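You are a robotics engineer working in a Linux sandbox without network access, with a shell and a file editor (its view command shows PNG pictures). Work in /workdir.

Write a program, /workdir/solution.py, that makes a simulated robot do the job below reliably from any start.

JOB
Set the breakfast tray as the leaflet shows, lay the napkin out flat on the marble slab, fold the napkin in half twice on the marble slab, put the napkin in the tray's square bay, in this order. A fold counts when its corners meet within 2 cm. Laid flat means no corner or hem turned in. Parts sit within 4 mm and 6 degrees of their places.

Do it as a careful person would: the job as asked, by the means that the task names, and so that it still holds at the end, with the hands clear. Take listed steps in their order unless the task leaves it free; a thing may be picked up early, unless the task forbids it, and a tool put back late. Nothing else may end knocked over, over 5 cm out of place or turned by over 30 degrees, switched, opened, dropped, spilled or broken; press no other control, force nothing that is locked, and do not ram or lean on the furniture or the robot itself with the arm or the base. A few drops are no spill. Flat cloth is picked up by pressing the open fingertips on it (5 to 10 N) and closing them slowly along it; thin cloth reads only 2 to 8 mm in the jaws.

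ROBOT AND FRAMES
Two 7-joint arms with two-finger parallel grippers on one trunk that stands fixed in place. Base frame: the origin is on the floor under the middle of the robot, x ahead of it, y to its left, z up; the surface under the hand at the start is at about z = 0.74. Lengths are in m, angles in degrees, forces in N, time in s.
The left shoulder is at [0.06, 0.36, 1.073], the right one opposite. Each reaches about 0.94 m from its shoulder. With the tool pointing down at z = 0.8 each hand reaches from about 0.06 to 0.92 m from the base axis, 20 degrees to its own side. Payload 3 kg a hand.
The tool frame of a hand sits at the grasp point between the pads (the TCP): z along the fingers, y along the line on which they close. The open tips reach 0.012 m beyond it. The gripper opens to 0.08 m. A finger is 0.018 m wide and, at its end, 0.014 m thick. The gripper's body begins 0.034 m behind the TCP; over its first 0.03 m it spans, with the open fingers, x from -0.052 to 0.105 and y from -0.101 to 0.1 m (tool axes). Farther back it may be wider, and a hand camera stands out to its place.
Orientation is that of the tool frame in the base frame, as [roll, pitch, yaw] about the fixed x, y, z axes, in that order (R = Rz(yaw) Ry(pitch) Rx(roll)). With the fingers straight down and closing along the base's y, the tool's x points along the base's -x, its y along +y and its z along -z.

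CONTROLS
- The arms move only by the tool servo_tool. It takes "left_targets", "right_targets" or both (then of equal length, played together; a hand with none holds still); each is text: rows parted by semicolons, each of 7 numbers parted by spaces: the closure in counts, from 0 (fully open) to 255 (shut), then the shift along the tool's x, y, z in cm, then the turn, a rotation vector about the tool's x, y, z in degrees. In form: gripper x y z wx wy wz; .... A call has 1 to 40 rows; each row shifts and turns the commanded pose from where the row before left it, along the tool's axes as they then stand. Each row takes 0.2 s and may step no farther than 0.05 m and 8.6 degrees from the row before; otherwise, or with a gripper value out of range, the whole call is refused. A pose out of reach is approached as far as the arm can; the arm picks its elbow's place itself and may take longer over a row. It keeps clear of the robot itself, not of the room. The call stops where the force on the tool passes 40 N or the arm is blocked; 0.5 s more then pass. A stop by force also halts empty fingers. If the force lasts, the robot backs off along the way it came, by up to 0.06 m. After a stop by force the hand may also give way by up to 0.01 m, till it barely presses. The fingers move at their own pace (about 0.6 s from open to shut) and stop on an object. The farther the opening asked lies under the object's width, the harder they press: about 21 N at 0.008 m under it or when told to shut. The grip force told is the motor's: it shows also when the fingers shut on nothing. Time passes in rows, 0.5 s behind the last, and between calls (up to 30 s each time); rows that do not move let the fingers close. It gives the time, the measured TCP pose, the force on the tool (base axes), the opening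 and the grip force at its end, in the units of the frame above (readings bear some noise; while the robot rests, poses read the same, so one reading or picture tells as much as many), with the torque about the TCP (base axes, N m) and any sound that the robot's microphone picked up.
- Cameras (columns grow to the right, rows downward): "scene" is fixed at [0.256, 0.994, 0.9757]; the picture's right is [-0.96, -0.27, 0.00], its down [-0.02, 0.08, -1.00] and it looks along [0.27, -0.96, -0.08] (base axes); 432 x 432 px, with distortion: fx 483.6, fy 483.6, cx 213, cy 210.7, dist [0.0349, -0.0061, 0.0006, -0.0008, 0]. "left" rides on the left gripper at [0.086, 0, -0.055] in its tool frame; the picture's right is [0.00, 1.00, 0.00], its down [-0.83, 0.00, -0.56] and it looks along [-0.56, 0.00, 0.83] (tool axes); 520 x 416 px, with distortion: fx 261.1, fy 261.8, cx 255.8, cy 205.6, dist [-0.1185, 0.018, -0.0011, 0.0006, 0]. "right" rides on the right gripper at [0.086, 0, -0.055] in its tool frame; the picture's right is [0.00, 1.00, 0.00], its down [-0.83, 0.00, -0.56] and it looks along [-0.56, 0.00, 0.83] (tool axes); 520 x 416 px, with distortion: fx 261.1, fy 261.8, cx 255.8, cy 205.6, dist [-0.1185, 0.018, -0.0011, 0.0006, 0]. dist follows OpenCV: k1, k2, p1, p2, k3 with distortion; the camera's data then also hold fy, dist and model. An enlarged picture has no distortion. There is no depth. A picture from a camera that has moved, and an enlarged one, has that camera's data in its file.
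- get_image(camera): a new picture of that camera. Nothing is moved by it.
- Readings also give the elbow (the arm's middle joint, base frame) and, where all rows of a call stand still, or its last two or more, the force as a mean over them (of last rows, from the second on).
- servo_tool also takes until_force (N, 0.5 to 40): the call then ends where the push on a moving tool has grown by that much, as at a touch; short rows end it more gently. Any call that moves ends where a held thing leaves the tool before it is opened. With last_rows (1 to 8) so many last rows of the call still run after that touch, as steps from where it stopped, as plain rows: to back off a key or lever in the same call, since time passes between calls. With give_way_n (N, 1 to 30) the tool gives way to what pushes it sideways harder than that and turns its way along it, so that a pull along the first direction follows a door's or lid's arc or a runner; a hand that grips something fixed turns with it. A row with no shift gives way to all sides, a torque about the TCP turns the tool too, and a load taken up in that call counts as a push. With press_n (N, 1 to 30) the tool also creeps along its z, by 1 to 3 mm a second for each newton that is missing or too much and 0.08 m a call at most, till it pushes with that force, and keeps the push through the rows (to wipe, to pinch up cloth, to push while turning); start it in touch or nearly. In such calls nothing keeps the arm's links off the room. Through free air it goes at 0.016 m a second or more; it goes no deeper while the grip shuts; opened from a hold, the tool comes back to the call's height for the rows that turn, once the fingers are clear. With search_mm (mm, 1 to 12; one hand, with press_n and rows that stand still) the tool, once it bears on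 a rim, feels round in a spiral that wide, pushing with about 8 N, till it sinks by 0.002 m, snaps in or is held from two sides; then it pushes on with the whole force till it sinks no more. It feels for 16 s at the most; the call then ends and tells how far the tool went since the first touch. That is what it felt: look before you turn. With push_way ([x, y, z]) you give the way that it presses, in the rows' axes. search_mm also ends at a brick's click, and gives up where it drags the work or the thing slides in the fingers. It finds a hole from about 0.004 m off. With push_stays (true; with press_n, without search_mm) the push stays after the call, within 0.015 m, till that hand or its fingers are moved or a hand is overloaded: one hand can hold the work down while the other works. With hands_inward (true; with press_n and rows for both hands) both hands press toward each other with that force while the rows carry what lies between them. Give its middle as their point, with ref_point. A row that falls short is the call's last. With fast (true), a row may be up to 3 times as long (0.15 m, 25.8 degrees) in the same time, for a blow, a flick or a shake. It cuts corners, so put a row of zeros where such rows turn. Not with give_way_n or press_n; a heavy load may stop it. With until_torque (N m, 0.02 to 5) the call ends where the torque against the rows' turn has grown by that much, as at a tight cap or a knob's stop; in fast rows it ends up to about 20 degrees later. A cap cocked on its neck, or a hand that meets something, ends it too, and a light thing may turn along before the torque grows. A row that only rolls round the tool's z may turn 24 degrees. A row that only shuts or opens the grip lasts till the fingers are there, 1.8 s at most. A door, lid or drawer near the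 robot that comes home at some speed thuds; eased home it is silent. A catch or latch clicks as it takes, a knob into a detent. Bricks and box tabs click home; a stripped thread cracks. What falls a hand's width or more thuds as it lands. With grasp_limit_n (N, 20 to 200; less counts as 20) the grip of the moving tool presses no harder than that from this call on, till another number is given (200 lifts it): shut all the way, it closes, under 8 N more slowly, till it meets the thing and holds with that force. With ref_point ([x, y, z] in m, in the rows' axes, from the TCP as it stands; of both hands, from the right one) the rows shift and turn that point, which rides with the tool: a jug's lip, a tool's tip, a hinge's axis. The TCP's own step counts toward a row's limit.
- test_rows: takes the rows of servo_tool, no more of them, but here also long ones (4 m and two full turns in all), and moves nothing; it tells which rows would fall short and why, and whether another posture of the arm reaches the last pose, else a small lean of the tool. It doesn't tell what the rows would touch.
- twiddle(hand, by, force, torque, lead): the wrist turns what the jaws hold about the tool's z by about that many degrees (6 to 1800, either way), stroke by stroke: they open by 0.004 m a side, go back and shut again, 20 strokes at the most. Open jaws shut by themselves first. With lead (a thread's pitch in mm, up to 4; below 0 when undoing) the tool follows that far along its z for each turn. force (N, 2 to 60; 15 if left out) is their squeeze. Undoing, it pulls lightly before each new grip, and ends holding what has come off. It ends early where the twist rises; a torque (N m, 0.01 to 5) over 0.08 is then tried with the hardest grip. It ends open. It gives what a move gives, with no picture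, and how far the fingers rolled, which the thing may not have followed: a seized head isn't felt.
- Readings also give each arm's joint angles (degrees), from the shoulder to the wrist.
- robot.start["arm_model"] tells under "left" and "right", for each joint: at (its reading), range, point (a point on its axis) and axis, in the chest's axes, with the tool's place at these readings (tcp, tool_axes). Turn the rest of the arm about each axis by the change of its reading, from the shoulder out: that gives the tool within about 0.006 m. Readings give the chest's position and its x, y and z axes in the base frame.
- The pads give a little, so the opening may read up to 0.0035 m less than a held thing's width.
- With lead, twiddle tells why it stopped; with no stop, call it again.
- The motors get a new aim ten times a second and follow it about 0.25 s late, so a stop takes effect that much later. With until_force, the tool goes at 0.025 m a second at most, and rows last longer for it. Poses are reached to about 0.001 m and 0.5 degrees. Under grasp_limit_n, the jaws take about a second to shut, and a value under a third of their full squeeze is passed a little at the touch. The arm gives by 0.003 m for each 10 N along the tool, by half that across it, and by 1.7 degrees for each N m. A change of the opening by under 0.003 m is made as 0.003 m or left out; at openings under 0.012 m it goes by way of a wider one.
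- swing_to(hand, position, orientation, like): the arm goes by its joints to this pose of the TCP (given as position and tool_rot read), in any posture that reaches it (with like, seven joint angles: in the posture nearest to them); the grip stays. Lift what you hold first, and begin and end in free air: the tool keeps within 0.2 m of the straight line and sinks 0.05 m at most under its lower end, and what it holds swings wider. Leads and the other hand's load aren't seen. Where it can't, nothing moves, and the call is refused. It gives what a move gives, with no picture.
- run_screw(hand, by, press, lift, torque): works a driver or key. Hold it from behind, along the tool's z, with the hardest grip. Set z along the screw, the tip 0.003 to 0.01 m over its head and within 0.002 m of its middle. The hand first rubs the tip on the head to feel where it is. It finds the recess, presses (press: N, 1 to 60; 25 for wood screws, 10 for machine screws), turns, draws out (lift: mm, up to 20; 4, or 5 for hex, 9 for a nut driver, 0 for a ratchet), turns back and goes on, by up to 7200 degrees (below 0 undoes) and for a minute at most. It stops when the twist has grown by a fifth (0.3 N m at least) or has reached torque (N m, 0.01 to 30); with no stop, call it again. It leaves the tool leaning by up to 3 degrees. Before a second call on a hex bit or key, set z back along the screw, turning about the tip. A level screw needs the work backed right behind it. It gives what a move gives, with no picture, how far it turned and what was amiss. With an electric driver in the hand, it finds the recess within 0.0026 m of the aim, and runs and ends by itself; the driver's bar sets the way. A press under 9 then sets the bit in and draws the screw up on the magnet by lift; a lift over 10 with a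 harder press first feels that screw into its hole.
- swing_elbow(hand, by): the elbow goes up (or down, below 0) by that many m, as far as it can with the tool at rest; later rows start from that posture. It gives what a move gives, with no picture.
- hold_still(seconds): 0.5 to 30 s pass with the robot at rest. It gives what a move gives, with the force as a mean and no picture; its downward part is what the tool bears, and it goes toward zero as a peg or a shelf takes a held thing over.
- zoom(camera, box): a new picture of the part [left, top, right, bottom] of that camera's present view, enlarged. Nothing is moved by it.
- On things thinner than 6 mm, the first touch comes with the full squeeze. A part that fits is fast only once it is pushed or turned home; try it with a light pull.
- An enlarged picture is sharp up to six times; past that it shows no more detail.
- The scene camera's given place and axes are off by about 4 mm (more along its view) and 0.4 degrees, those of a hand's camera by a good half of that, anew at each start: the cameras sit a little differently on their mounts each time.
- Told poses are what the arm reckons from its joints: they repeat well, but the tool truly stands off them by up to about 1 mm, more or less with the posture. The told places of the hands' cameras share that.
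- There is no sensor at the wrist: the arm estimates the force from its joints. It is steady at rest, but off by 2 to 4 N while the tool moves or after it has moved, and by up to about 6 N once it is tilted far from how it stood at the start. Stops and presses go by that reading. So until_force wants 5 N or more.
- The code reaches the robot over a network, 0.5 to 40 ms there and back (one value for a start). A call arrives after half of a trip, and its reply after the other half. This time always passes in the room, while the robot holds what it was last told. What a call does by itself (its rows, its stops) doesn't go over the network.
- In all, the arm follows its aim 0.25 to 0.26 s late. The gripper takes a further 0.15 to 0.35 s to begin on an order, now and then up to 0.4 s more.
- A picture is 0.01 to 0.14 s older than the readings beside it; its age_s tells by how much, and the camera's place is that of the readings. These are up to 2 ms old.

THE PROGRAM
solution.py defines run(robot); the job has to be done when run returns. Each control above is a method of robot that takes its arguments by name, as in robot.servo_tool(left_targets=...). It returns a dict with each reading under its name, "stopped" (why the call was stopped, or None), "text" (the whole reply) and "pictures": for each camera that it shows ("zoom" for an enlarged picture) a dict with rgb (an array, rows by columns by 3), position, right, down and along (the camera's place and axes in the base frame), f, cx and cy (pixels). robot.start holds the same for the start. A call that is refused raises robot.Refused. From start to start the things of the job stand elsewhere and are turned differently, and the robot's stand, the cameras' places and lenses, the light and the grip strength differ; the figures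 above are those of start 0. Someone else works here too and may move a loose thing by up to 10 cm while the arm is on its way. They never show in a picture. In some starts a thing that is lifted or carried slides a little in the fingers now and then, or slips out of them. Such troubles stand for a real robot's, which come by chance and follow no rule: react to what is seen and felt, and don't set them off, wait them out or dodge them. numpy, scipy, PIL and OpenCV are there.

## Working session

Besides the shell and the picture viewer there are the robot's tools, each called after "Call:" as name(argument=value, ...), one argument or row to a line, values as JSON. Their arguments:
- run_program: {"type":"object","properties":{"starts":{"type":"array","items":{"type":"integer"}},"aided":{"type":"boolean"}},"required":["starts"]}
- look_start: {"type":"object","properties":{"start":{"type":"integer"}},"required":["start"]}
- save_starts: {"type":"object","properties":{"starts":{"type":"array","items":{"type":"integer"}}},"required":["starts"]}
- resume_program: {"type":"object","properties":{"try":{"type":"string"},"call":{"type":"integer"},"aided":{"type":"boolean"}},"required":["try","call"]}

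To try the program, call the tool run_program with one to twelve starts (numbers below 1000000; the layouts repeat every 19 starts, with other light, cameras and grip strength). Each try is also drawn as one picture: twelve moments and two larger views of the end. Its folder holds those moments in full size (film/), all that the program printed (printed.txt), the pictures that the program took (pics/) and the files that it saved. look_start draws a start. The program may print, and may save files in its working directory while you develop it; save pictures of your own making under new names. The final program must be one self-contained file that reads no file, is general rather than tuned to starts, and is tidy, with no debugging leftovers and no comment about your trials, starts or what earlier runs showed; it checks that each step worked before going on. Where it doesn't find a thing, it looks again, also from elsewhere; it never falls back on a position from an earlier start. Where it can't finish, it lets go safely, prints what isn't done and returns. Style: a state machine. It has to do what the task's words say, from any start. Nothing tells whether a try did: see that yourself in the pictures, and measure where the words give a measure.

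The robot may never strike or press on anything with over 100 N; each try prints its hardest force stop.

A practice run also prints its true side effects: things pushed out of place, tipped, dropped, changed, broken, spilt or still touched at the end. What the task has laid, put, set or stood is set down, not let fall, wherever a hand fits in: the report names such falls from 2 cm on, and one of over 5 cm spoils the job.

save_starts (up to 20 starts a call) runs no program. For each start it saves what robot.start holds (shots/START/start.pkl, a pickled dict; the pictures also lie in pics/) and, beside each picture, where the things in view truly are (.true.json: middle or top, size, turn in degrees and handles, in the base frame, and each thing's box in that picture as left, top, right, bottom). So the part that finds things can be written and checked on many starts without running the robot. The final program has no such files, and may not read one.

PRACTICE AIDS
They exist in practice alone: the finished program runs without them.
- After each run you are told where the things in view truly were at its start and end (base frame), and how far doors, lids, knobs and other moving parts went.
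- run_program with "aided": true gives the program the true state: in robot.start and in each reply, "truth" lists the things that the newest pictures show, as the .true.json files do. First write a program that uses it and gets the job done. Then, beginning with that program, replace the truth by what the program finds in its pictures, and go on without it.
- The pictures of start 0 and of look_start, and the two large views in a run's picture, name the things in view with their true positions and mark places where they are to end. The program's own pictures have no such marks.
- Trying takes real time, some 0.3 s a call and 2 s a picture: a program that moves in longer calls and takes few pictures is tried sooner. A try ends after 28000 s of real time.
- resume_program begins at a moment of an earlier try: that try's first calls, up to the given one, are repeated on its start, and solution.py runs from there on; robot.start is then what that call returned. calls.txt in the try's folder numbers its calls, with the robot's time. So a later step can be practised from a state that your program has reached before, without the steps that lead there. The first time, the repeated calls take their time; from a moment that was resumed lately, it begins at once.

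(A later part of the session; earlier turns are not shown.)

```bash
cd /workdir; sed -n 401,760p src/70_napkin.py
```

```text
            self.drag(ahead(end.frame, behind), ahead(goal, behind), half)
        self.end = end._replace(frame=goal)

    def under_end(self, hands, lean, out, z, opening=OPEN):
        """The poses at the noted end that have the lower fingertips that far out from the table's edge and that far over it."""
        places = self.end_places(*((0.022, 0.012) if self.folds == 1 else (0.016 if len(hands) == 2 else self.end.width / 2,) * 2))
        leaning = side_by_side(self.place(0, self.line), 0, (places["left"] - places["right"])[1] / 2, lean)
        poses = {}
        for hand in hands:
            _, across, along = axes(leaning[hand]).T
            tip = lift(self.room.on_slab(TABLE_EDGE - out, places[hand][1]), TABLE + z)
            poses[hand] = np.append(tip + SIDE[hand] * opening / 2 * across - TIP * along, leaning[hand][3:])
        return poses

    def scoop(self, hands):
        """Gets a finger of each hand under the overhanging end, lifts that on it and shuts the jaws on it.

        Near the trunk the hands cannot lean as far, and so dip less, for the upper fingers to stay off the table.
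        """
        arms, folds = self.arms, self.folds or 0
        for hand in hands:
            ready = self.place(max(-0.17, READY_X - self.room.slab[0]), self.line)
            arms.swing(hand, side_by_side(ready, READY_Z, 0.16, SCOOP_LEAN)[hand], -120)
            arms.set_opening(hand, OPEN)
        for lean, dip, out in self.SCOOPS:
            low, high = 0.003 * folds - dip, 0.007 + 0.005 * folds
            way = ((0.042, 0.02), (out, low), (0.007, low), (0.007, -0.004), (0.002, high))
            stages = [self.under_end(hands, lean, *place) for place in way]
            if arms.reaches(paths(stages[0], self.under_end(hands, lean, out + 0.004, low - 0.004))):
                break
        stopped = arms.move_both(paths(stages[0]), step=0.03) or arms.move_both(paths(*stages[1:]), step=0.006, settle=1)
        print("  joints", lean, dip, *[arms.reading[hand + "_joint angles"] for hand in hands], stopped)  #dev
        snap(arms.robot, "under")  #dev
        if stopped:
            arms.move_both(paths(stages[0]), step=0.01)
            raise Trouble("the fingers did not get under the napkin")
        stopped = arms.move_fingers(self.under_end(hands, lean, *way[-1], 0), 0, 18)
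        intool(self, "shut")  #dev
        [fingers(self, hand, "shut") for hand in hands]  #dev
        bunched = folds < 2 and max(arms.opening(hand) for hand in hands) > 0.007
        self.regripping = not self.regripping and (bunched or (folds == 1 and arms.opening("left") < TWO_LAYERS))
        if stopped or self.regripping or not all(self.holds(hand) for hand in hands):
            arms.move_fingers(stages[-1], OPEN, 10)
            arms.move_both(paths(*stages[::-1]), step=0.01)
            raise Trouble("the napkin's end was not well caught")

    def lift_end(self, x, z):
        """Lifts the noted end by both sides to that place and draws it taut.

        Gives the line between the hands, how far left of the end's middle that is, and half of their span.
        """
        arms, end = self.arms, self.end
        self.scoop(("right", "left"))
        self.end, self.folds = None, None
        middle, half = (arms.aim["left"] + arms.aim["right"])[:2] / 2, self.half_span()
        line, aside = to_frame(self.room.slab, middle)[1], to_frame(end.frame, middle)[1]
        self.carry(paths(side_by_side(self.place(-0.215, line), 0.08, half, CARRY_LEAN),
                         side_by_side(self.place(x, line), z, half, CARRY_LEAN)), step=0.02, settle=2)
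        arms.move_both(paths(side_by_side(self.place(x, line), z, half + 0.02, CARRY_LEAN)), step=0.0015, until_force=5)
        print("  taut", half, self.half_span(), end.width, aside, arms.force("left"), arms.force("right"))  #dev
        intool(self, "taut")  #dev
        return line, aside, self.half_span() - 0.0015

    # laying it flat

    def take(self, hand, grip, yaw):
        """Takes the napkin by a corner, where a close look shows that, or by a place on its rim, each time deeper in."""
        place = grip.frame[:2]
        self.missed.append(place)
        print("  take", hand, grip)  #dev
        way, pitch = self.hover(hand, grip, yaw)
        for depth in (0.0, 0.008, 0.016):
            if grip.kind:
                view = self.arms.look(hand)
                grip, depth = fit_corner(view, grip, 0.024, 12), 0.0
                note(view, [grip])  #dev
                if grip.score < 0.55:
                    break
            if self.pinch(hand, pinch_pose(grip.frame, np.add(way, (depth, depth, 0)), self.arms.aim[hand][3], pitch)):
                self.missed.pop()
                return
            self.rise(hand)
        self.missed.append(place)
        raise Trouble("the napkin was not caught")

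    def best_pair(self, grips):
        """The grips for both hands that are most like the two ends of one hem, or None."""
        middle, options = self.sheet.points.mean(0), []
        for left, right in itertools.permutations(grips, 2):
            across = (left.frame - right.frame)[:2]
            if 0.2 < norm(across) < 0.335 and (not (left.kind and right.kind) or adjacent(left, right)):
                aside = abs((middle - left.frame[:2]) @ unit(bearing(across) + 90))
                through_middle = max(norm(across) - 0.25, 0) * max(0.05 - aside, 0)
                worth = left.score + right.score + across[1] - 5 * max(0.03 - across[1], 0) - 300 * through_middle
                options.append((worth, {"left": left, "right": right}))
        for worth, pair in sorted(options, key=lambda option: -option[0])[:200]:
            if all(any(self.stances(hand, grip, hanging_yaw(hand, pair))) for hand, grip in pair.items()):
                print("  pair", round(worth, 2))  #dev
                return pair
        return None

    def draw_out(self, hand):
        """Lifts the napkin by what the hand holds of it, and lays it out toward the hand's own side."""
        arms, s = self.arms, SIDE[hand]
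        places = ((-0.15, -0.1, 0.42), (-0.1, -0.02, 0.26), (0.0, 0.11, 0.08), (0.03, 0.15, 0.05), (0.03, 0.15, 0.02))
        path = [pose(self.room.on_slab(x, 0.02 + s * y), TABLE + z, -45 * s) for x, y, z in places]
        self.carry({hand: [at_height(arms.aim[hand], max(arms.aim[hand][2], TABLE + 0.2)), *path]}, step=0.03, settle=2)
        self.let_go({hand: (0.01, 0.02 * s)})
        self.missed.clear()

    def shake_out(self, grips):
        """Takes the napkin by the best grip alone and draws it out. Where no grip has room, as in the bay, it takes the middle."""
        for grip in grips:
            hand = "left" if grip.frame[1] > self.room.slab[1] - 0.03 else "right"
            if any(self.stances(hand, grip, -90 * SIDE[hand])):
                self.cell.park(OTHER[hand])
                self.take(hand, grip, -90 * SIDE[hand])
                return self.draw_out(hand)
        middle = pose(self.sheet.points.mean(0), TIP + (TRAY_FLOOR if self.near_bay() else TABLE), 0)
        self.cell.park("left")
        self.arms.set_opening("right", JAWS)
        if not (self.cell.travel("right", at_height(middle, HOVER)) and self.pinch("right", middle)):
            raise Trouble("the napkin was not caught")
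        self.draw_out("right")

    def spread(self, one_handed):
        """Takes the napkin by the two likeliest corners of a hem, stretches it between them and lays it down."""
        grips = [grip for grip in find_grips(self.view, self.sheet)
                 if sum(norm(grip.frame[:2] - place) < 0.03 for place in self.missed) < 2]
        self.folds, self.heading, self.expected_y = None, self.room.slab[2], 0.0
        pair = None if one_handed else self.best_pair(grips)
        note(self.view, pair.values() if pair else grips[:1], "pair")  #dev
        if not pair:
            return self.shake_out(grips)
        first, second = sorted(HANDS, key=lambda hand: pair[hand].score)
        self.cell.park(second)
        self.take(first, pair[first], hanging_yaw(first, pair))
        with self.cell.keeping_off(first):
            self.take(second, pair[second], hanging_yaw(second, pair))
        half = self.stretch()
        if 0.12 < half < 0.195:
            return self.lay_down(half)
        self.release(first)
        self.draw_out(second)

    def abreast(self, x, z, half, yaw=-90, lean=0):
        """The poses of both hands, side by side over the slab; the yaw is the left one's."""
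        line = 0.02 + max(half - 0.145, 0)
        return {hand: pose(self.room.on_slab(x, line + SIDE[hand] * half), TABLE + z, SIDE[hand] * yaw, 0, (lean, 0))
                for hand in HANDS}

    def stretch(self):
        """Hangs the napkin between the hands and draws it taut. Gives half of the span."""
        arms = self.arms
        half = min(self.half_span(), 0.12)
        raised = {hand: at_height(arms.aim[hand], TABLE + 0.14) for hand in HANDS}
        self.carry(paths(raised, self.abreast(-0.1, 0.36, half)), step=0.03, settle=2)
        for hand in HANDS:
            arms.raise_elbow(hand)
        arms.move_both(paths(self.abreast(-0.1, 0.36, 0.2)), step=0.006, until_force=5)
        half = norm((arms.measured("left") - arms.measured("right"))[:2]) / 2
        print("  half", half, arms.force("left"), arms.force("right"))  #dev
        snap(arms.robot, "taut")  #dev
        if not all(self.holds(hand) for hand in HANDS):
            raise Trouble("the napkin slipped")
        return half

    def lay_down(self, half):
        """Lets the hanging napkin down beyond the table's edge, and draws it over that and along the slab."""
        half, end = half - 0.005, self.spread_end()
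        for back, lean in NEAR_HANGS:
            way = paths(self.abreast(back, 0.36, half, lean=lean), self.abreast(back, 0.2, half, lean=lean),
                        self.abreast(-0.2, 0.15, half), self.abreast(-0.05, 0.06, half, -45), self.abreast(end - 0.04, 0.035, half, 0))
            if self.arms.reaches(way):
                break
        print("  back", back)  #dev
        self.carry(way, step=0.025)
        self.carry(paths(self.abreast(end, 0.017, half, 0)), step=0.01, settle=1)
        self.let_go({hand: (0, 0.04 * SIDE[hand]) for hand in HANDS})
        self.missed.clear()

    def smooth(self, hand, corner, head_on=False, opening=0.055, yaw=0):
        """Pins the cloth beside a corner with one finger, and strokes the tip out flat with the other.

        The stroke runs along a hem, or meets a tip that is turned in head on, where there is room for that.
        """
        arms, hem = self.arms, 0 if abs(wrap(corner.frame[2] - yaw, 180)) > 45 else 90
        ways = [(0.006, 0.006, 45), (0, 0.024, 0) if hem == 0 else (0.024, 0, 90)] if head_on else []
        ways.append((0, 0.011, 0) if hem == 0 else (0.011, 0, 90))
        for way, pitch in itertools.product(ways, (0, -8, -16)):
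            inward = unit(corner.frame[2] + way[2])
            end = shifted(pinch_pose(corner.frame, way, yaw, pitch, 1.4 * inward), *(opening / 2 * inward))
            start = shifted(end, *((opening / 2 - 0.0045) * inward))
            if self.room.clearance(shifted(end, dz=0.007), hand_points(opening)):
                arms.set_opening(hand, 0.013)
                if self.cell.travel(hand, at_height(start, HOVER)):
                    self.touch(hand, start)
                    arms.move_fingers({hand: at_height(end, arms.aim[hand][2])}, opening, round(opening / 0.006), press_n=4)
                    print("  smooth", way, pitch, arms.aim[hand], arms.opening(hand), arms.force(hand))  #dev
                    arms.move(hand, at_height(arms.aim[hand], HOVER), step=0.02)
                    return
        print("  NOROOM")  #dev

    def smooth_corners(self, rounds):
        """Smooths the corners that do not lie well, and at first also the far ones, which have been held.

        Those that may be turned in get long strokes, from round to round head on and along the hem by turns.
        """
        for hand, far in itertools.product(("right", "left"), (True, False)):
            corner = self.open_corner(far, hand)
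            if corner.score < FULLY_OUT or (far and not rounds):
                turned_in = corner.score < WELL_OUT and (rounds or not far)
                self.cell.park(OTHER[hand])
                self.smooth(hand, corner, turned_in and rounds % 2 == far, 0.078 if turned_in else 0.055)

    def smooth_fold(self):
        """Strokes down the tips of the top layer, which the fingers leave bent up."""
        for hand, guess in self.top_corners().items():
            corner = fit_checks(self.view, guess, (0.012, 0.012), (0.11, 0.11), 0.016, 6, self.top)
            self.cell.park(OTHER[hand])
            self.smooth(hand, corner, yaw=-90 * SIDE[hand])

    def turn_over(self):
        """Hangs the napkin from the noted hem, and draws it over the table's edge onto the slab with the other face up.

        What was tucked under is combed out by that, or comes to lie on top, where it can be stroked out.
        """
        line, _, half = self.lift_end(-0.17, 0.2)
        far = self.far_limit() - 0.015

        def stages(*places):
            return paths(*(side_by_side(self.place(x, line), z, half, lean) for x, z, lean in places))

        self.carry(stages((-0.13, 0.36, 0)), step=0.025)
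        for back, lean in NEAR_HANGS:
            way = stages((back, 0.36, lean), (back, 0.2, lean), (-0.2, 0.15, 0), (far - 0.06, 0.06, 10))
            if self.arms.reaches(way):
                break
        print("  back", back)  #dev
        self.carry(way, step=0.025)
        self.carry(stages((far, 0.025, 20)), step=0.015, settle=1)
        self.heading = self.room.slab[2]
        self.slip_off(self.heading)
        snap(self.arms.robot, "over")  #dev
        self.drag(self.place(far - 0.08, line), self.place(self.spread_end() - 0.08, self.line), 0.125)

    def slip_off(self, heading):
        """Lets go of an end that has been laid down: the fingers open as they go on along that heading, then rise."""
        arms = self.arms
        arms.move_fingers({hand: shifted(arms.aim[hand], *(0.025 * unit(heading))) for hand in HANDS}, 0.026, 8)
        arms.move_both({hand: [at_height(arms.aim[hand], HOVER)] for hand in HANDS}, step=0.02)

    # folding

    def fold(self):
        """Takes the near end by both sides and lays it on the far end, which it finds on the way.

        Where the lower layer has been drawn along, the end is lifted and laid once more.
        """
        folds, width, far = self.folds, self.end.width, self.far_limit()
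        deeper = {hand: (1, 0.3)[folds] * (TABLE_EDGE - OVERHANG - place[0]) for hand, place in self.end_places().items()}
        line, aside, half = self.lift_end(far - 0.224, 0.16)

        def carry_over(corners, stages):
            left, right = (corner.frame[:2] for corner in corners.values())
            end = np.append((left + right) / 2, bearing(left - right) - 90)
            end[:2] = to_world(end, ((-0.0065, -0.001)[folds], aside + (norm(left - right) - width) / 2 * folds))
            for stage, (back, z, lean) in enumerate(stages):
                goals = {hand: side_by_side(ahead(end, -back - deeper[hand]), z + 0.003 * folds, half, lean)[hand] for hand in HANDS}
                self.carry(paths(goals), step=0.015, settle=2 * (stage == len(stages) - 1))
            return end[2]

        below = Sheet(self.place(far - 0.08, line - aside), np.array([0.16, width]))
        corners = {hand: sheet_corner(below, True, hand) for hand in HANDS}
        carry_over(corners, self.FOLD_OVER)
        snap(self.arms.robot, "k1")  #dev
        corners = self.far_corners(corners, 0.0, 0.03, layered=folds == 1)
        heading = carry_over(corners, self.FOLD_DOWN)
        for _ in range(2):
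            intool(self, "end")  #dev
            seen = self.far_corners(corners, 0.012, 0.024)
            drawn = {hand: (seen[hand].frame - corners[hand].frame)[:2] @ unit(heading) for hand in HANDS}
            print("  drawn", [round(d * 1000) for d in drawn.values()])  #dev
            if sum(drawn.values()) < 0.026 or min(corner.score for corner in seen.values()) < 0.62:
                break
            corners = {hand: c._replace(frame=c.frame + lift(drawn[hand] * unit(heading), 0)) for hand, c in corners.items()}
            heading = carry_over(corners, self.FOLD_AGAIN + self.FOLD_DOWN)
        self.slip_off(heading)
        self.heading, self.folds = heading - 90 * (folds == 0), folds + 1

    def far_corners(self, corners, farther, doubt, layered=False):
        """The corners of the lower layer, where the hands see them beside the layer that they hold.

        Where that is layered itself, its loose tips at the left blur the outline, and the checks tell their place.
        """
        views = {hand: self.arms.look(hand) for hand in HANDS}
        seen = {hand: fit_corner(views[hand], corner._replace(frame=corner.frame + [farther, 0, 0]), doubt, 330 * doubt)
                for hand, corner in corners.items()}
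        [note(views[h], [seen[h]], "end" if farther else "k1") for h in HANDS]  #dev
        if min(corner.score for corner in seen.values()) < 0.62 and not farther:
            raise Trouble("the far corners of the napkin do not show")
        if layered:
            along_hem, along_side = self.kinds["left"]
            guess = Corner(np.append(seen["left"].frame[:2], self.room.slab[2] + 180), (1 - along_hem, along_side), 0)
            tips = fit_checks(views["left"], guess, (0.012, 0.012), (0.085, 0.11), 0.014, 6, CLOTH + 0.002)
            print("  checks", (tips.frame - seen["left"].frame)[:2] * 1000, tips.score)  #dev
            if tips.score > 0.28:
                seen["left"] = seen["left"]._replace(frame=np.append(to_world(tips.frame, (-0.003, -0.002)), tips.frame[2]))
        return seen

    # putting it away

    def stow(self):
        """Takes the napkin by its last fold, turns that toward the tray and draws it over the rim into the bay."""
        arms, room, hand = self.arms, self.room, "right"
        line = to_frame(room.slab, self.end.frame[:2])[1]
        self.scoop([hand])
        self.end = None
        turning = []
        for share in np.linspace(0, 1, 7)[1:]:
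            heading = room.slab[2] + 90 * share
            place = room.on_slab(-0.155 + 0.03 * share, line) - (0.078 + 0.015 * share) * unit(heading)
            turning.append(pose(place, TABLE + 0.02 + 0.012 * share, heading + 90, 0, SCOOP_LEAN * max(1 - 2 * share, 0) * unit(room.slab[2])))
        self.carry({hand: turning}, step=0.01, turn=4, settle=1)
        report(arms.robot, "stow")  #dev
        drawing = [pose(to_world(room.tray, BAY + (x, y)), TABLE + z, room.tray[2] + 180)
                   for x, y, z in ((0.01, 0.2, 0.05), (0.003, 0.14, 0.075), (0, 0.04, 0.075), (0, -0.01, 0.055), (0, -0.05, 0.042))]
        for part in (drawing[:2], drawing[2:3], drawing[3:]):
            self.carry({hand: part}, step=0.015, settle=1)
            report(arms.robot, "stow")  #dev
        arms.move_fingers({hand: shifted(arms.aim[hand], dy=-0.005)}, 0.026, 5)
        arms.move(hand, at_height(arms.aim[hand], HOVER), step=0.02)
        self.heading, self.expected_y = room.tray[2] + 90, -0.29

    def centre_in_bay(self):
        tray = self.room.tray
        self.slide(self.sheet.frame, np.append(to_world(tray, BAY), tray[2] + 90), TRAY_FLOOR)

    def free_hands(self):
        """Lets down on the slab what the hands still hold up of the napkin, and takes them off it."""
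        arms = self.arms
        high = [hand for hand in HANDS if self.holds(hand) and arms.aim[hand][2] > TABLE + 0.09]
        if high:
            self.folds = self.end = None
            for hand in set(HANDS) - set(high):
                self.release(hand)
            shift = self.room.on_slab(-0.03, self.line) - np.mean([arms.aim[hand][:2] for hand in high], 0)
            over = {hand: shifted(arms.aim[hand], *shift) for hand in high}
            for goals in (over, {hand: at_height(p, TABLE + 0.06) for hand, p in over.items()}):
                arms.move_both(paths(goals), step=0.025)
        arms.grip(HANDS, JAWS, JAWS)
        for hand in sorted(HANDS, key=lambda hand: -arms.aim[hand][2]):
            self.release(hand)
```

```bash
cd /workdir; cat src/90_job.py; cat dev/devlog.py
```

```text
# ---------------------------------------------------------------- the job

class State(enum.Enum):
    LOOK_ROUND = "finding the slab, the tray and the leaflet"
    CALIBRATE = "calibrating the hand cameras"
    FIND_PARTS = "finding the parts"
    SET_PART = "seating a part"
    RIGHT_PART = "standing a fallen part up"
    FREE_PART = "putting a held part aside"
    CHECK_TRAY = "checking the tray"
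    READ_NAPKIN = "looking at the napkin"
    SPREAD = "laying the napkin flat"
    SMOOTH = "smoothing the napkin's corners"
    TURN = "turning the napkin on the slab"
    TURN_OVER = "turning the napkin over"
    MIDDLE = "sliding the napkin onto the slab"
    OFFER = "sliding the napkin to the table's edge"
    FOLD = "folding the napkin"
    STROKE = "smoothing the folded napkin"
    STOW = "putting the napkin in the bay"
    CENTRE = "centring the napkin in the bay"
    FREE_NAPKIN = "letting go of the napkin"
    LAST_CHECK = "checking the finished tray"
    DONE = "done"


class Job:
    """The state machine. The step of each state gives the next state, or raises Trouble."""

    OUTLOOKS = ((0.56, -0.1), (0.5, -0.22), (0.62, 0.0))
    CALIBRATION_VIEWS = (((-0.05, 0.4, 20, 8), (-0.05, 0.3, 100, 25), (-0.08, 0.36, 170, 10), (-0.02, 0.27, 60, 15)),
                         ((0.04, 0.3, 0, 15), (-0.12, 0.28, 140, 15), (0.0, 0.34, -30, 20)))

    def __init__(self, robot):
        self.cell = Cell(robot)
        self.arms, self.room = self.cell.arms, self.cell.room
        self.setter, self.napkin = TraySetter(self.cell), NapkinHandler(self.cell)
        self.righter = Righter(self.setter)
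        self.visits, self.tries = collections.Counter(), collections.Counter()
        self.outlook, self.stowed = [], False
        # For each state: its step, the state that follows a trouble, and how often it may be entered.
        self.states = {
            State.LOOK_ROUND: (self.look_round, State.LOOK_ROUND, len(self.OUTLOOKS)),
            State.CALIBRATE: (self.calibrate_cameras, State.CALIBRATE, 2),
            State.FIND_PARTS: (self.find_parts, State.FIND_PARTS, 16),
            State.SET_PART: (self.set_part, State.FREE_PART, 30),
            State.RIGHT_PART: (self.right_part, State.FREE_PART, 16),
            State.FREE_PART: (self.free_part, State.FREE_PART, 14),
            State.CHECK_TRAY: (self.check_tray, State.CHECK_TRAY, 18),
            State.READ_NAPKIN: (self.read_napkin, State.FREE_NAPKIN, 120),
            State.SPREAD: (self.spread, State.FREE_NAPKIN, 18),
            State.SMOOTH: (self.smooth, State.FREE_NAPKIN, 40),
            State.TURN: (self.turn, State.FREE_NAPKIN, 24),
            State.TURN_OVER: (self.turn_over, State.FREE_NAPKIN, 12),
            State.MIDDLE: (self.slide_to_middle, State.FREE_NAPKIN, 12),
            State.OFFER: (self.offer, State.FREE_NAPKIN, 30),
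            State.FOLD: (self.fold, State.FREE_NAPKIN, 12),
            State.STROKE: (self.stroke, State.FREE_NAPKIN, 12),
            State.STOW: (self.stow, State.FREE_NAPKIN, 6),
            State.CENTRE: (self.centre, State.FREE_NAPKIN, 5),
            State.FREE_NAPKIN: (self.free_napkin, State.FREE_NAPKIN, 16),
            State.LAST_CHECK: (self.last_check, State.LAST_CHECK, 3),
        }

    def run(self):
        state = State.LOOK_ROUND
        while state is not State.DONE:
            step, after_trouble, most = self.states[state]
            self.visits[state] += 1
            if self.arms.reading["clock"] > (850 if NO_TRAY else DEV_CAP): return print("Gave up: time")  #dev
            if self.visits[state] > most:
                return self.give_up(state)
            print("==", state.name, self.arms.reading["clock"])  #dev
            try:
                before = state  #dev
                state = step()
                watch(self, before)  #dev
            except (Trouble, self.arms.robot.Refused) as trouble:
                print(f"Trouble while {state.value}: {trouble}.")
                state = after_trouble
        print("The tray is set, and the napkin lies folded in its bay.")

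    def give_up(self, state):
        """Sets down what is held, takes the hands clear and says what is not done."""
        for free in (self.setter.free_hands, self.napkin.free_hands, self.clear_hands) if self.room.relief else ():
            with contextlib.suppress(Trouble, self.arms.robot.Refused):
                free()
        undone = [f"seat the {name}" for name in ORDER if name not in self.setter.seated]
        if not self.stowed:
            undone += ["lay the napkin flat and fold it once", "fold it a second time", "put it in the bay"][self.napkin.folds or 0:]
        print(f"Gave up {state.value}. Not done: {', '.join(undone) or 'the last check'}.")

    def clear_hands(self):
        for hand in HANDS:
            self.cell.park(hand)

    # the room

    def look_round(self):
        arms, room = self.arms, self.room
        arms.move_both({hand: [at_height(arms.aim[hand], 1.08), Cell.parking(hand)] for hand in HANDS})
        arms.move("right", viewpoint(self.OUTLOOKS[self.visits[State.LOOK_ROUND] - 1], 0.5, 0, 16), settle=2)
        views = self.outlook
        views.append(arms.look("right"))
        room.slab, slab_score = fit_outline(views, slab_edges(), np.array([0.57, 0.0, 0.0]), 0.2, 6)
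        room.tray, tray_score = fit_outline(views, tray_edges(0.015), np.append(room.on_slab(0, -0.35), 0), 0.12, 30)
        arms.move("right", viewpoint(room.on_slab(0.02, 0), 0.45, 10, 30), settle=2)
        views.append(arms.look("right"))
        room.leaflet, leaflet_score = fit_outline(views, leaflet_edges(), np.append(room.on_slab(0.16, 0), 0), 0.14, 15)
        print("slab", room.slab, slab_score, room.tray, tray_score, room.leaflet, leaflet_score)  #dev
        _SC["S"] = room.slab  #dev
        if slab_score < 0.15 or min(tray_score, leaflet_score) < 0.28:
            raise Trouble("they do not all show")
        room.chart()
        return State.CALIBRATE

    def calibrate_camera(self, hand):
        """Finds how that camera sits on its mount, and its colour cast. Gives the views that were taken for it."""
        grid, views = to_world(self.room.slab * [1, 1, 0], make_grid((-0.2, -0.22), (0.12, 0.22), 0.001)), []
        for spots in self.CALIBRATION_VIEWS:
            views += self.cell.views(hand, *[(x, 0, far, -SIDE[hand] * yaw, slant) for x, far, yaw, slant in spots])
            correction = calibrate(views, grid) if views else None
            if correction is not None:
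                self.arms.correction[hand], self.arms.white[hand] = correction, marble_tint(views, grid[::4, ::4])
                print("calib", hand, len(views), correction, self.arms.white[hand])  #dev
                return views
        raise Trouble(f"the {hand} camera's views of the slab do not agree")

    def calibrate_cameras(self):
        room, views = self.room, self.outlook
        above = self.calibrate_camera("right")[0]
        for view in views:
            view.correct(self.arms.correction["right"])
        room.slab = fit_outline(views, slab_edges(), room.slab, 0.012, 1)[0]
        room.tray = fit_outline(views, tray_edges(0.008), room.tray, 0.012, 2)[0]
        room.leaflet = fit_outline(views, leaflet_edges(), room.leaflet, 0.012, 2)[0]
        sheet = find_sheet(above, self.napkin.ground(), 0)
        if sheet:
            room.napkin = sheet.points
        room.chart()
        self.calibrate_camera("left")
        return State.FIND_PARTS

    # the tray

    def find_parts(self):
        self.setter.survey()
        if NO_TRAY: sweep(self); self.setter.check_tray = lambda: 0; self.setter.seated = list(ORDER); return self.turn_to_napkin()  #dev
        return State.SET_PART

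    def next_part(self):
        return next((name for name in ORDER if name not in self.setter.seated), None)

    def set_part(self):
        name = self.next_part()
        if name is None:
            return State.CHECK_TRAY
        if self.setter.may_have_fallen(name):
            return State.RIGHT_PART
        print(name)  #dev
        self.setter.set_part(name)
        return State.SET_PART

    def right_part(self):
        self.righter.right(self.next_part())
        return State.SET_PART

    def free_part(self):
        self.setter.free_hands()
        return State.CHECK_TRAY

    def check_tray(self):
        self.setter.check_tray()
        return self.turn_to_napkin() if len(self.setter.seated) == len(ORDER) else State.FIND_PARTS

    # the napkin

    def turn_to_napkin(self):
        self.room.napkin = np.zeros((0, 2))
        self.room.chart()
        return State.READ_NAPKIN

    def read_napkin(self):
        """Sees how the napkin lies, which tells whether the last step worked and what comes next."""
        napkin = self.napkin
        napkin.survey()
        if napkin.follows_end():
            if not napkin.overhangs(0.001 * max(self.tries[State.OFFER] - 2, 0)):
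                return State.OFFER
            self.tries[State.OFFER] = 0
            return {None: State.TURN_OVER, 0: State.FOLD, 1: State.FOLD, 2: State.STOW}[napkin.folds]
        if napkin.folds == 2 and napkin.near_bay():
            if not napkin.in_bay() and self.visits[State.CENTRE] < 3:
                return State.CENTRE
            return State.LAST_CHECK if napkin.in_bay() and napkin.corners_meet(0.005) else State.SPREAD
        if self.tries[State.MIDDLE] > 2:
            return State.SPREAD
        if napkin.reaches_edge() and napkin.sheet.fill > 0.8:
            return State.MIDDLE
        if not (napkin.folds and napkin.has_size(napkin.folds) and napkin.corners_meet()):
            napkin.folds = None
            if not (self.tries[State.SMOOTH] and napkin.lies_flat(FULLY_OUT if self.tries[State.SMOOTH] < 2 else WELL_OUT)):
                if napkin.is_narrow() and not self.tries[State.TURN]:
                    return State.TURN
                if napkin.has_size(0) and self.tries[State.SMOOTH] < 3:
                    return State.SMOOTH
                return State.OFFER if not self.tries[State.TURN_OVER] and napkin.find_hem() else State.SPREAD
            if not napkin.on_slab() and not self.tries[State.MIDDLE]:
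                return State.MIDDLE
            napkin.folds = 0
        elif not self.tries[State.STROKE]:
            return State.STROKE
        napkin.note_near_end()
        return State.OFFER

    def spread(self):
        """Spreads the napkin with both hands. One that lies folded, or will not open, is shaken out with one."""
        for state in (State.SMOOTH, State.MIDDLE, State.TURN, State.TURN_OVER, State.OFFER):
            self.tries[state] = 0
        sheet = self.napkin.sheet
        folded = sheet.fill > 0.86 and sheet.size.min() < 0.19
        self.napkin.spread(one_handed=folded or (self.visits[State.SPREAD] % 4 == 0 and sheet.fill < 0.8))
        return State.READ_NAPKIN

    def smooth(self):
        self.napkin.smooth_corners(self.tries[State.SMOOTH])
        self.tries[State.SMOOTH] += 1
        return State.READ_NAPKIN

    def turn(self):
        self.tries[State.TURN] += 1
        self.napkin.turn_side_near()
        return State.READ_NAPKIN

    def turn_over(self):
        self.tries[State.SMOOTH] = self.tries[State.MIDDLE] = 0
        self.tries[State.TURN_OVER] += 1
        self.napkin.turn_over()
        return State.READ_NAPKIN

    def slide_to_middle(self):
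        self.tries[State.MIDDLE] += 1
        self.napkin.slide_to_middle()
        return State.READ_NAPKIN

    def offer(self):
        self.tries[State.OFFER] += 1
        self.napkin.offer()
        return State.READ_NAPKIN

    def fold(self):
        self.napkin.fold()
        self.tries[State.MIDDLE] = self.tries[State.STROKE] = 0
        return State.READ_NAPKIN

    def stroke(self):
        self.tries[State.STROKE] += 1
        self.napkin.smooth_fold()
        return State.READ_NAPKIN

    def stow(self):
        self.setter.find_tray()
        self.room.chart()
        self.napkin.stow()
        return State.READ_NAPKIN

    def centre(self):
        self.napkin.centre_in_bay()
        return State.READ_NAPKIN

    def free_napkin(self):
        self.napkin.free_hands()
        return State.READ_NAPKIN

    def last_check(self):
        self.stowed = True
        self.room.napkin, self.room.napkin_height = self.napkin.sheet.points, 0.025
        self.setter.check_tray()
        if len(self.setter.seated) < len(ORDER):
            return State.FIND_PARTS
        self.clear_hands()
        return State.DONE


def run(robot):
    Job(robot).run()

# ---- dev only
import pickle as _pk, time as _time
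_logf = open('log.txt', 'a')
np.set_printoptions(precision=4, suppress=True, linewidth=200)
NO_TRAY = globals().get('NO_TRAY', False)
DEV_CAP = globals().get("DEV_CAP", 1900)
def print(*a, end='\n'):
    _logf.write(' '.join(map(str, a)) + end); _logf.flush()
_N = [0]
def keep(name, view):
    _pk.dump(dict(pic=dict(rgb=view.rgb, f=view.focal[0], fy=view.focal[1], cx=view.middle[0], cy=view.middle[1], dist=view.dist, position=view.told_position,
        right=view.told_axes[:, 0], down=view.told_axes[:, 1], along=view.told_axes[:, 2]), tool=view.tool, opening=view.opening, cw=(view.correction, view.white)), open(name + '.pkl', 'wb'))
    return view
import itertools as _it
COUNT = _it.count(100)
_run = run
def run(robot):
    import traceback
    global VARIANT
    VARIANT = VARIANTS(robot) if 'VARIANTS' in globals() else int(abs(robot.start['pictures']['scene']['position'][0]) * 1e4) if 'scene' in robot.start.get('pictures', {}) else 0
    try:
        _run(robot)
    except Exception:
        print('CRASH', traceback.format_exc())
_SEQ = _it.count(0)
_SC = {}
def snap(robot, tag, picture=True):
    if 'p' not in _SC: _SC['p'] = robot.get_image(camera='scene')['pictures']['scene']
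    p = _SC['p']; c = _SC.get('S', np.array([.57, 0])); d = np.array([c[0] - .05, c[1] - .04, .8]) - p['position']
    w = d @ p['along']; x = p['cx'] + p['f'] * (d @ p['right']) / w; y = p['cy'] + p['f'] * (d @ p['down']) / w; r = p['f'] * .27 / w
    H, W = p['rgb'].shape[:2]
    r = robot.zoom(camera='scene', box=[int(max(x - r, 0)), int(max(y - .8 * r, 0)), int(min(x + r, W)), int(min(y + .8 * r, H))])
    cv2.imwrite(f's{next(_SEQ):02d}_{tag.split()[0]}.png', r['pictures']['zoom']['rgb'][..., ::-1])
    for t in r.get('truth', []):
        if 'tray' in t['name'] and 'centre' in t:
            if norm(np.subtract(_SC.setdefault('tray', t['centre']), t['centre'])) > .0015: print('TRAYMOVED', tag, _SC['tray'], t['centre']); _SC['tray'] = t['centre']
    for t in r.get('truth', []):
        if t['name'] == 'napkin':
            print('NAP', tag, t['own_corners'], t['lies_open'], t['top_z']); return np.array(t['own_corners'])
    print('NAP', tag)
def note(view, corners=(), tag='c'):
    n = next(_SEQ); keep(f'v{n:02d}_{tag}', view); _pk.dump([tuple(c) for c in corners], open(f'c{n:02d}.pkl', 'wb'))
    print(f'  v{n:02d}', *['%d%d %.2f (%.3f %.3f %.0f)' % (*(c.kind or (9, 9)), c.score, *c.frame) for c in corners])
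def fingers(n, hand, tag):
    a = n.arms; t = a.measured(hand)
    note(a.zoom(hand, t[:3] + box_points((-.01, .01), (-.03, .03), (-.01, .03)) @ axes(t).T), (), tag)
def report(robot, tag):
    T = snap(robot, tag)
    if T is not None:
        pairs = sorted((norm(T[i] - T[j]) * 1000, norm((T[i] - T[j])[:2]) * 1000) for i in range(4) for j in range(i))
        print('PAIRS', tag, ' '.join('%.0f/%.0f' % p for p in pairs), 'z', np.round((T[:, 2] - TABLE) * 1000))
def watch(job, state):
    if state.name in 'SPREAD SMOOTH TURN TURN_OVER MIDDLE OFFER FOLD STROKE STOW CENTRE FREE_NAPKIN'.split():
        report(job.arms.robot, state.name + str(job.napkin.folds or 0))
def intool(n, tag):
    a = n.arms; T = snap(a.robot, tag)
    for h in HANDS if T is not None else ():
        m = a.measured(h); r = (T - m[:3]) @ axes(m) * 1000
        print('  intool', h, a.opening(h), *[np.round(x, 1) for x in r if norm(x) < 45])
NM={'blue coffee beaker':'beaker','small honey pot':'honey pot','yellow egg cup':'egg cup','boiled egg':'egg','salt shaker':'salt shaker','pepper shaker':'pepper shaker','green butter pot':'butter pot','wooden egg rest':'egg rest'}
def truth(robot, name):
    r = robot.get_image(camera='scene')
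    for t in r.get('truth', []):
        if NM.get(t['name']) == name: print('  TRUTH', {k: v for k, v in t.items() if k != 'box'})
```

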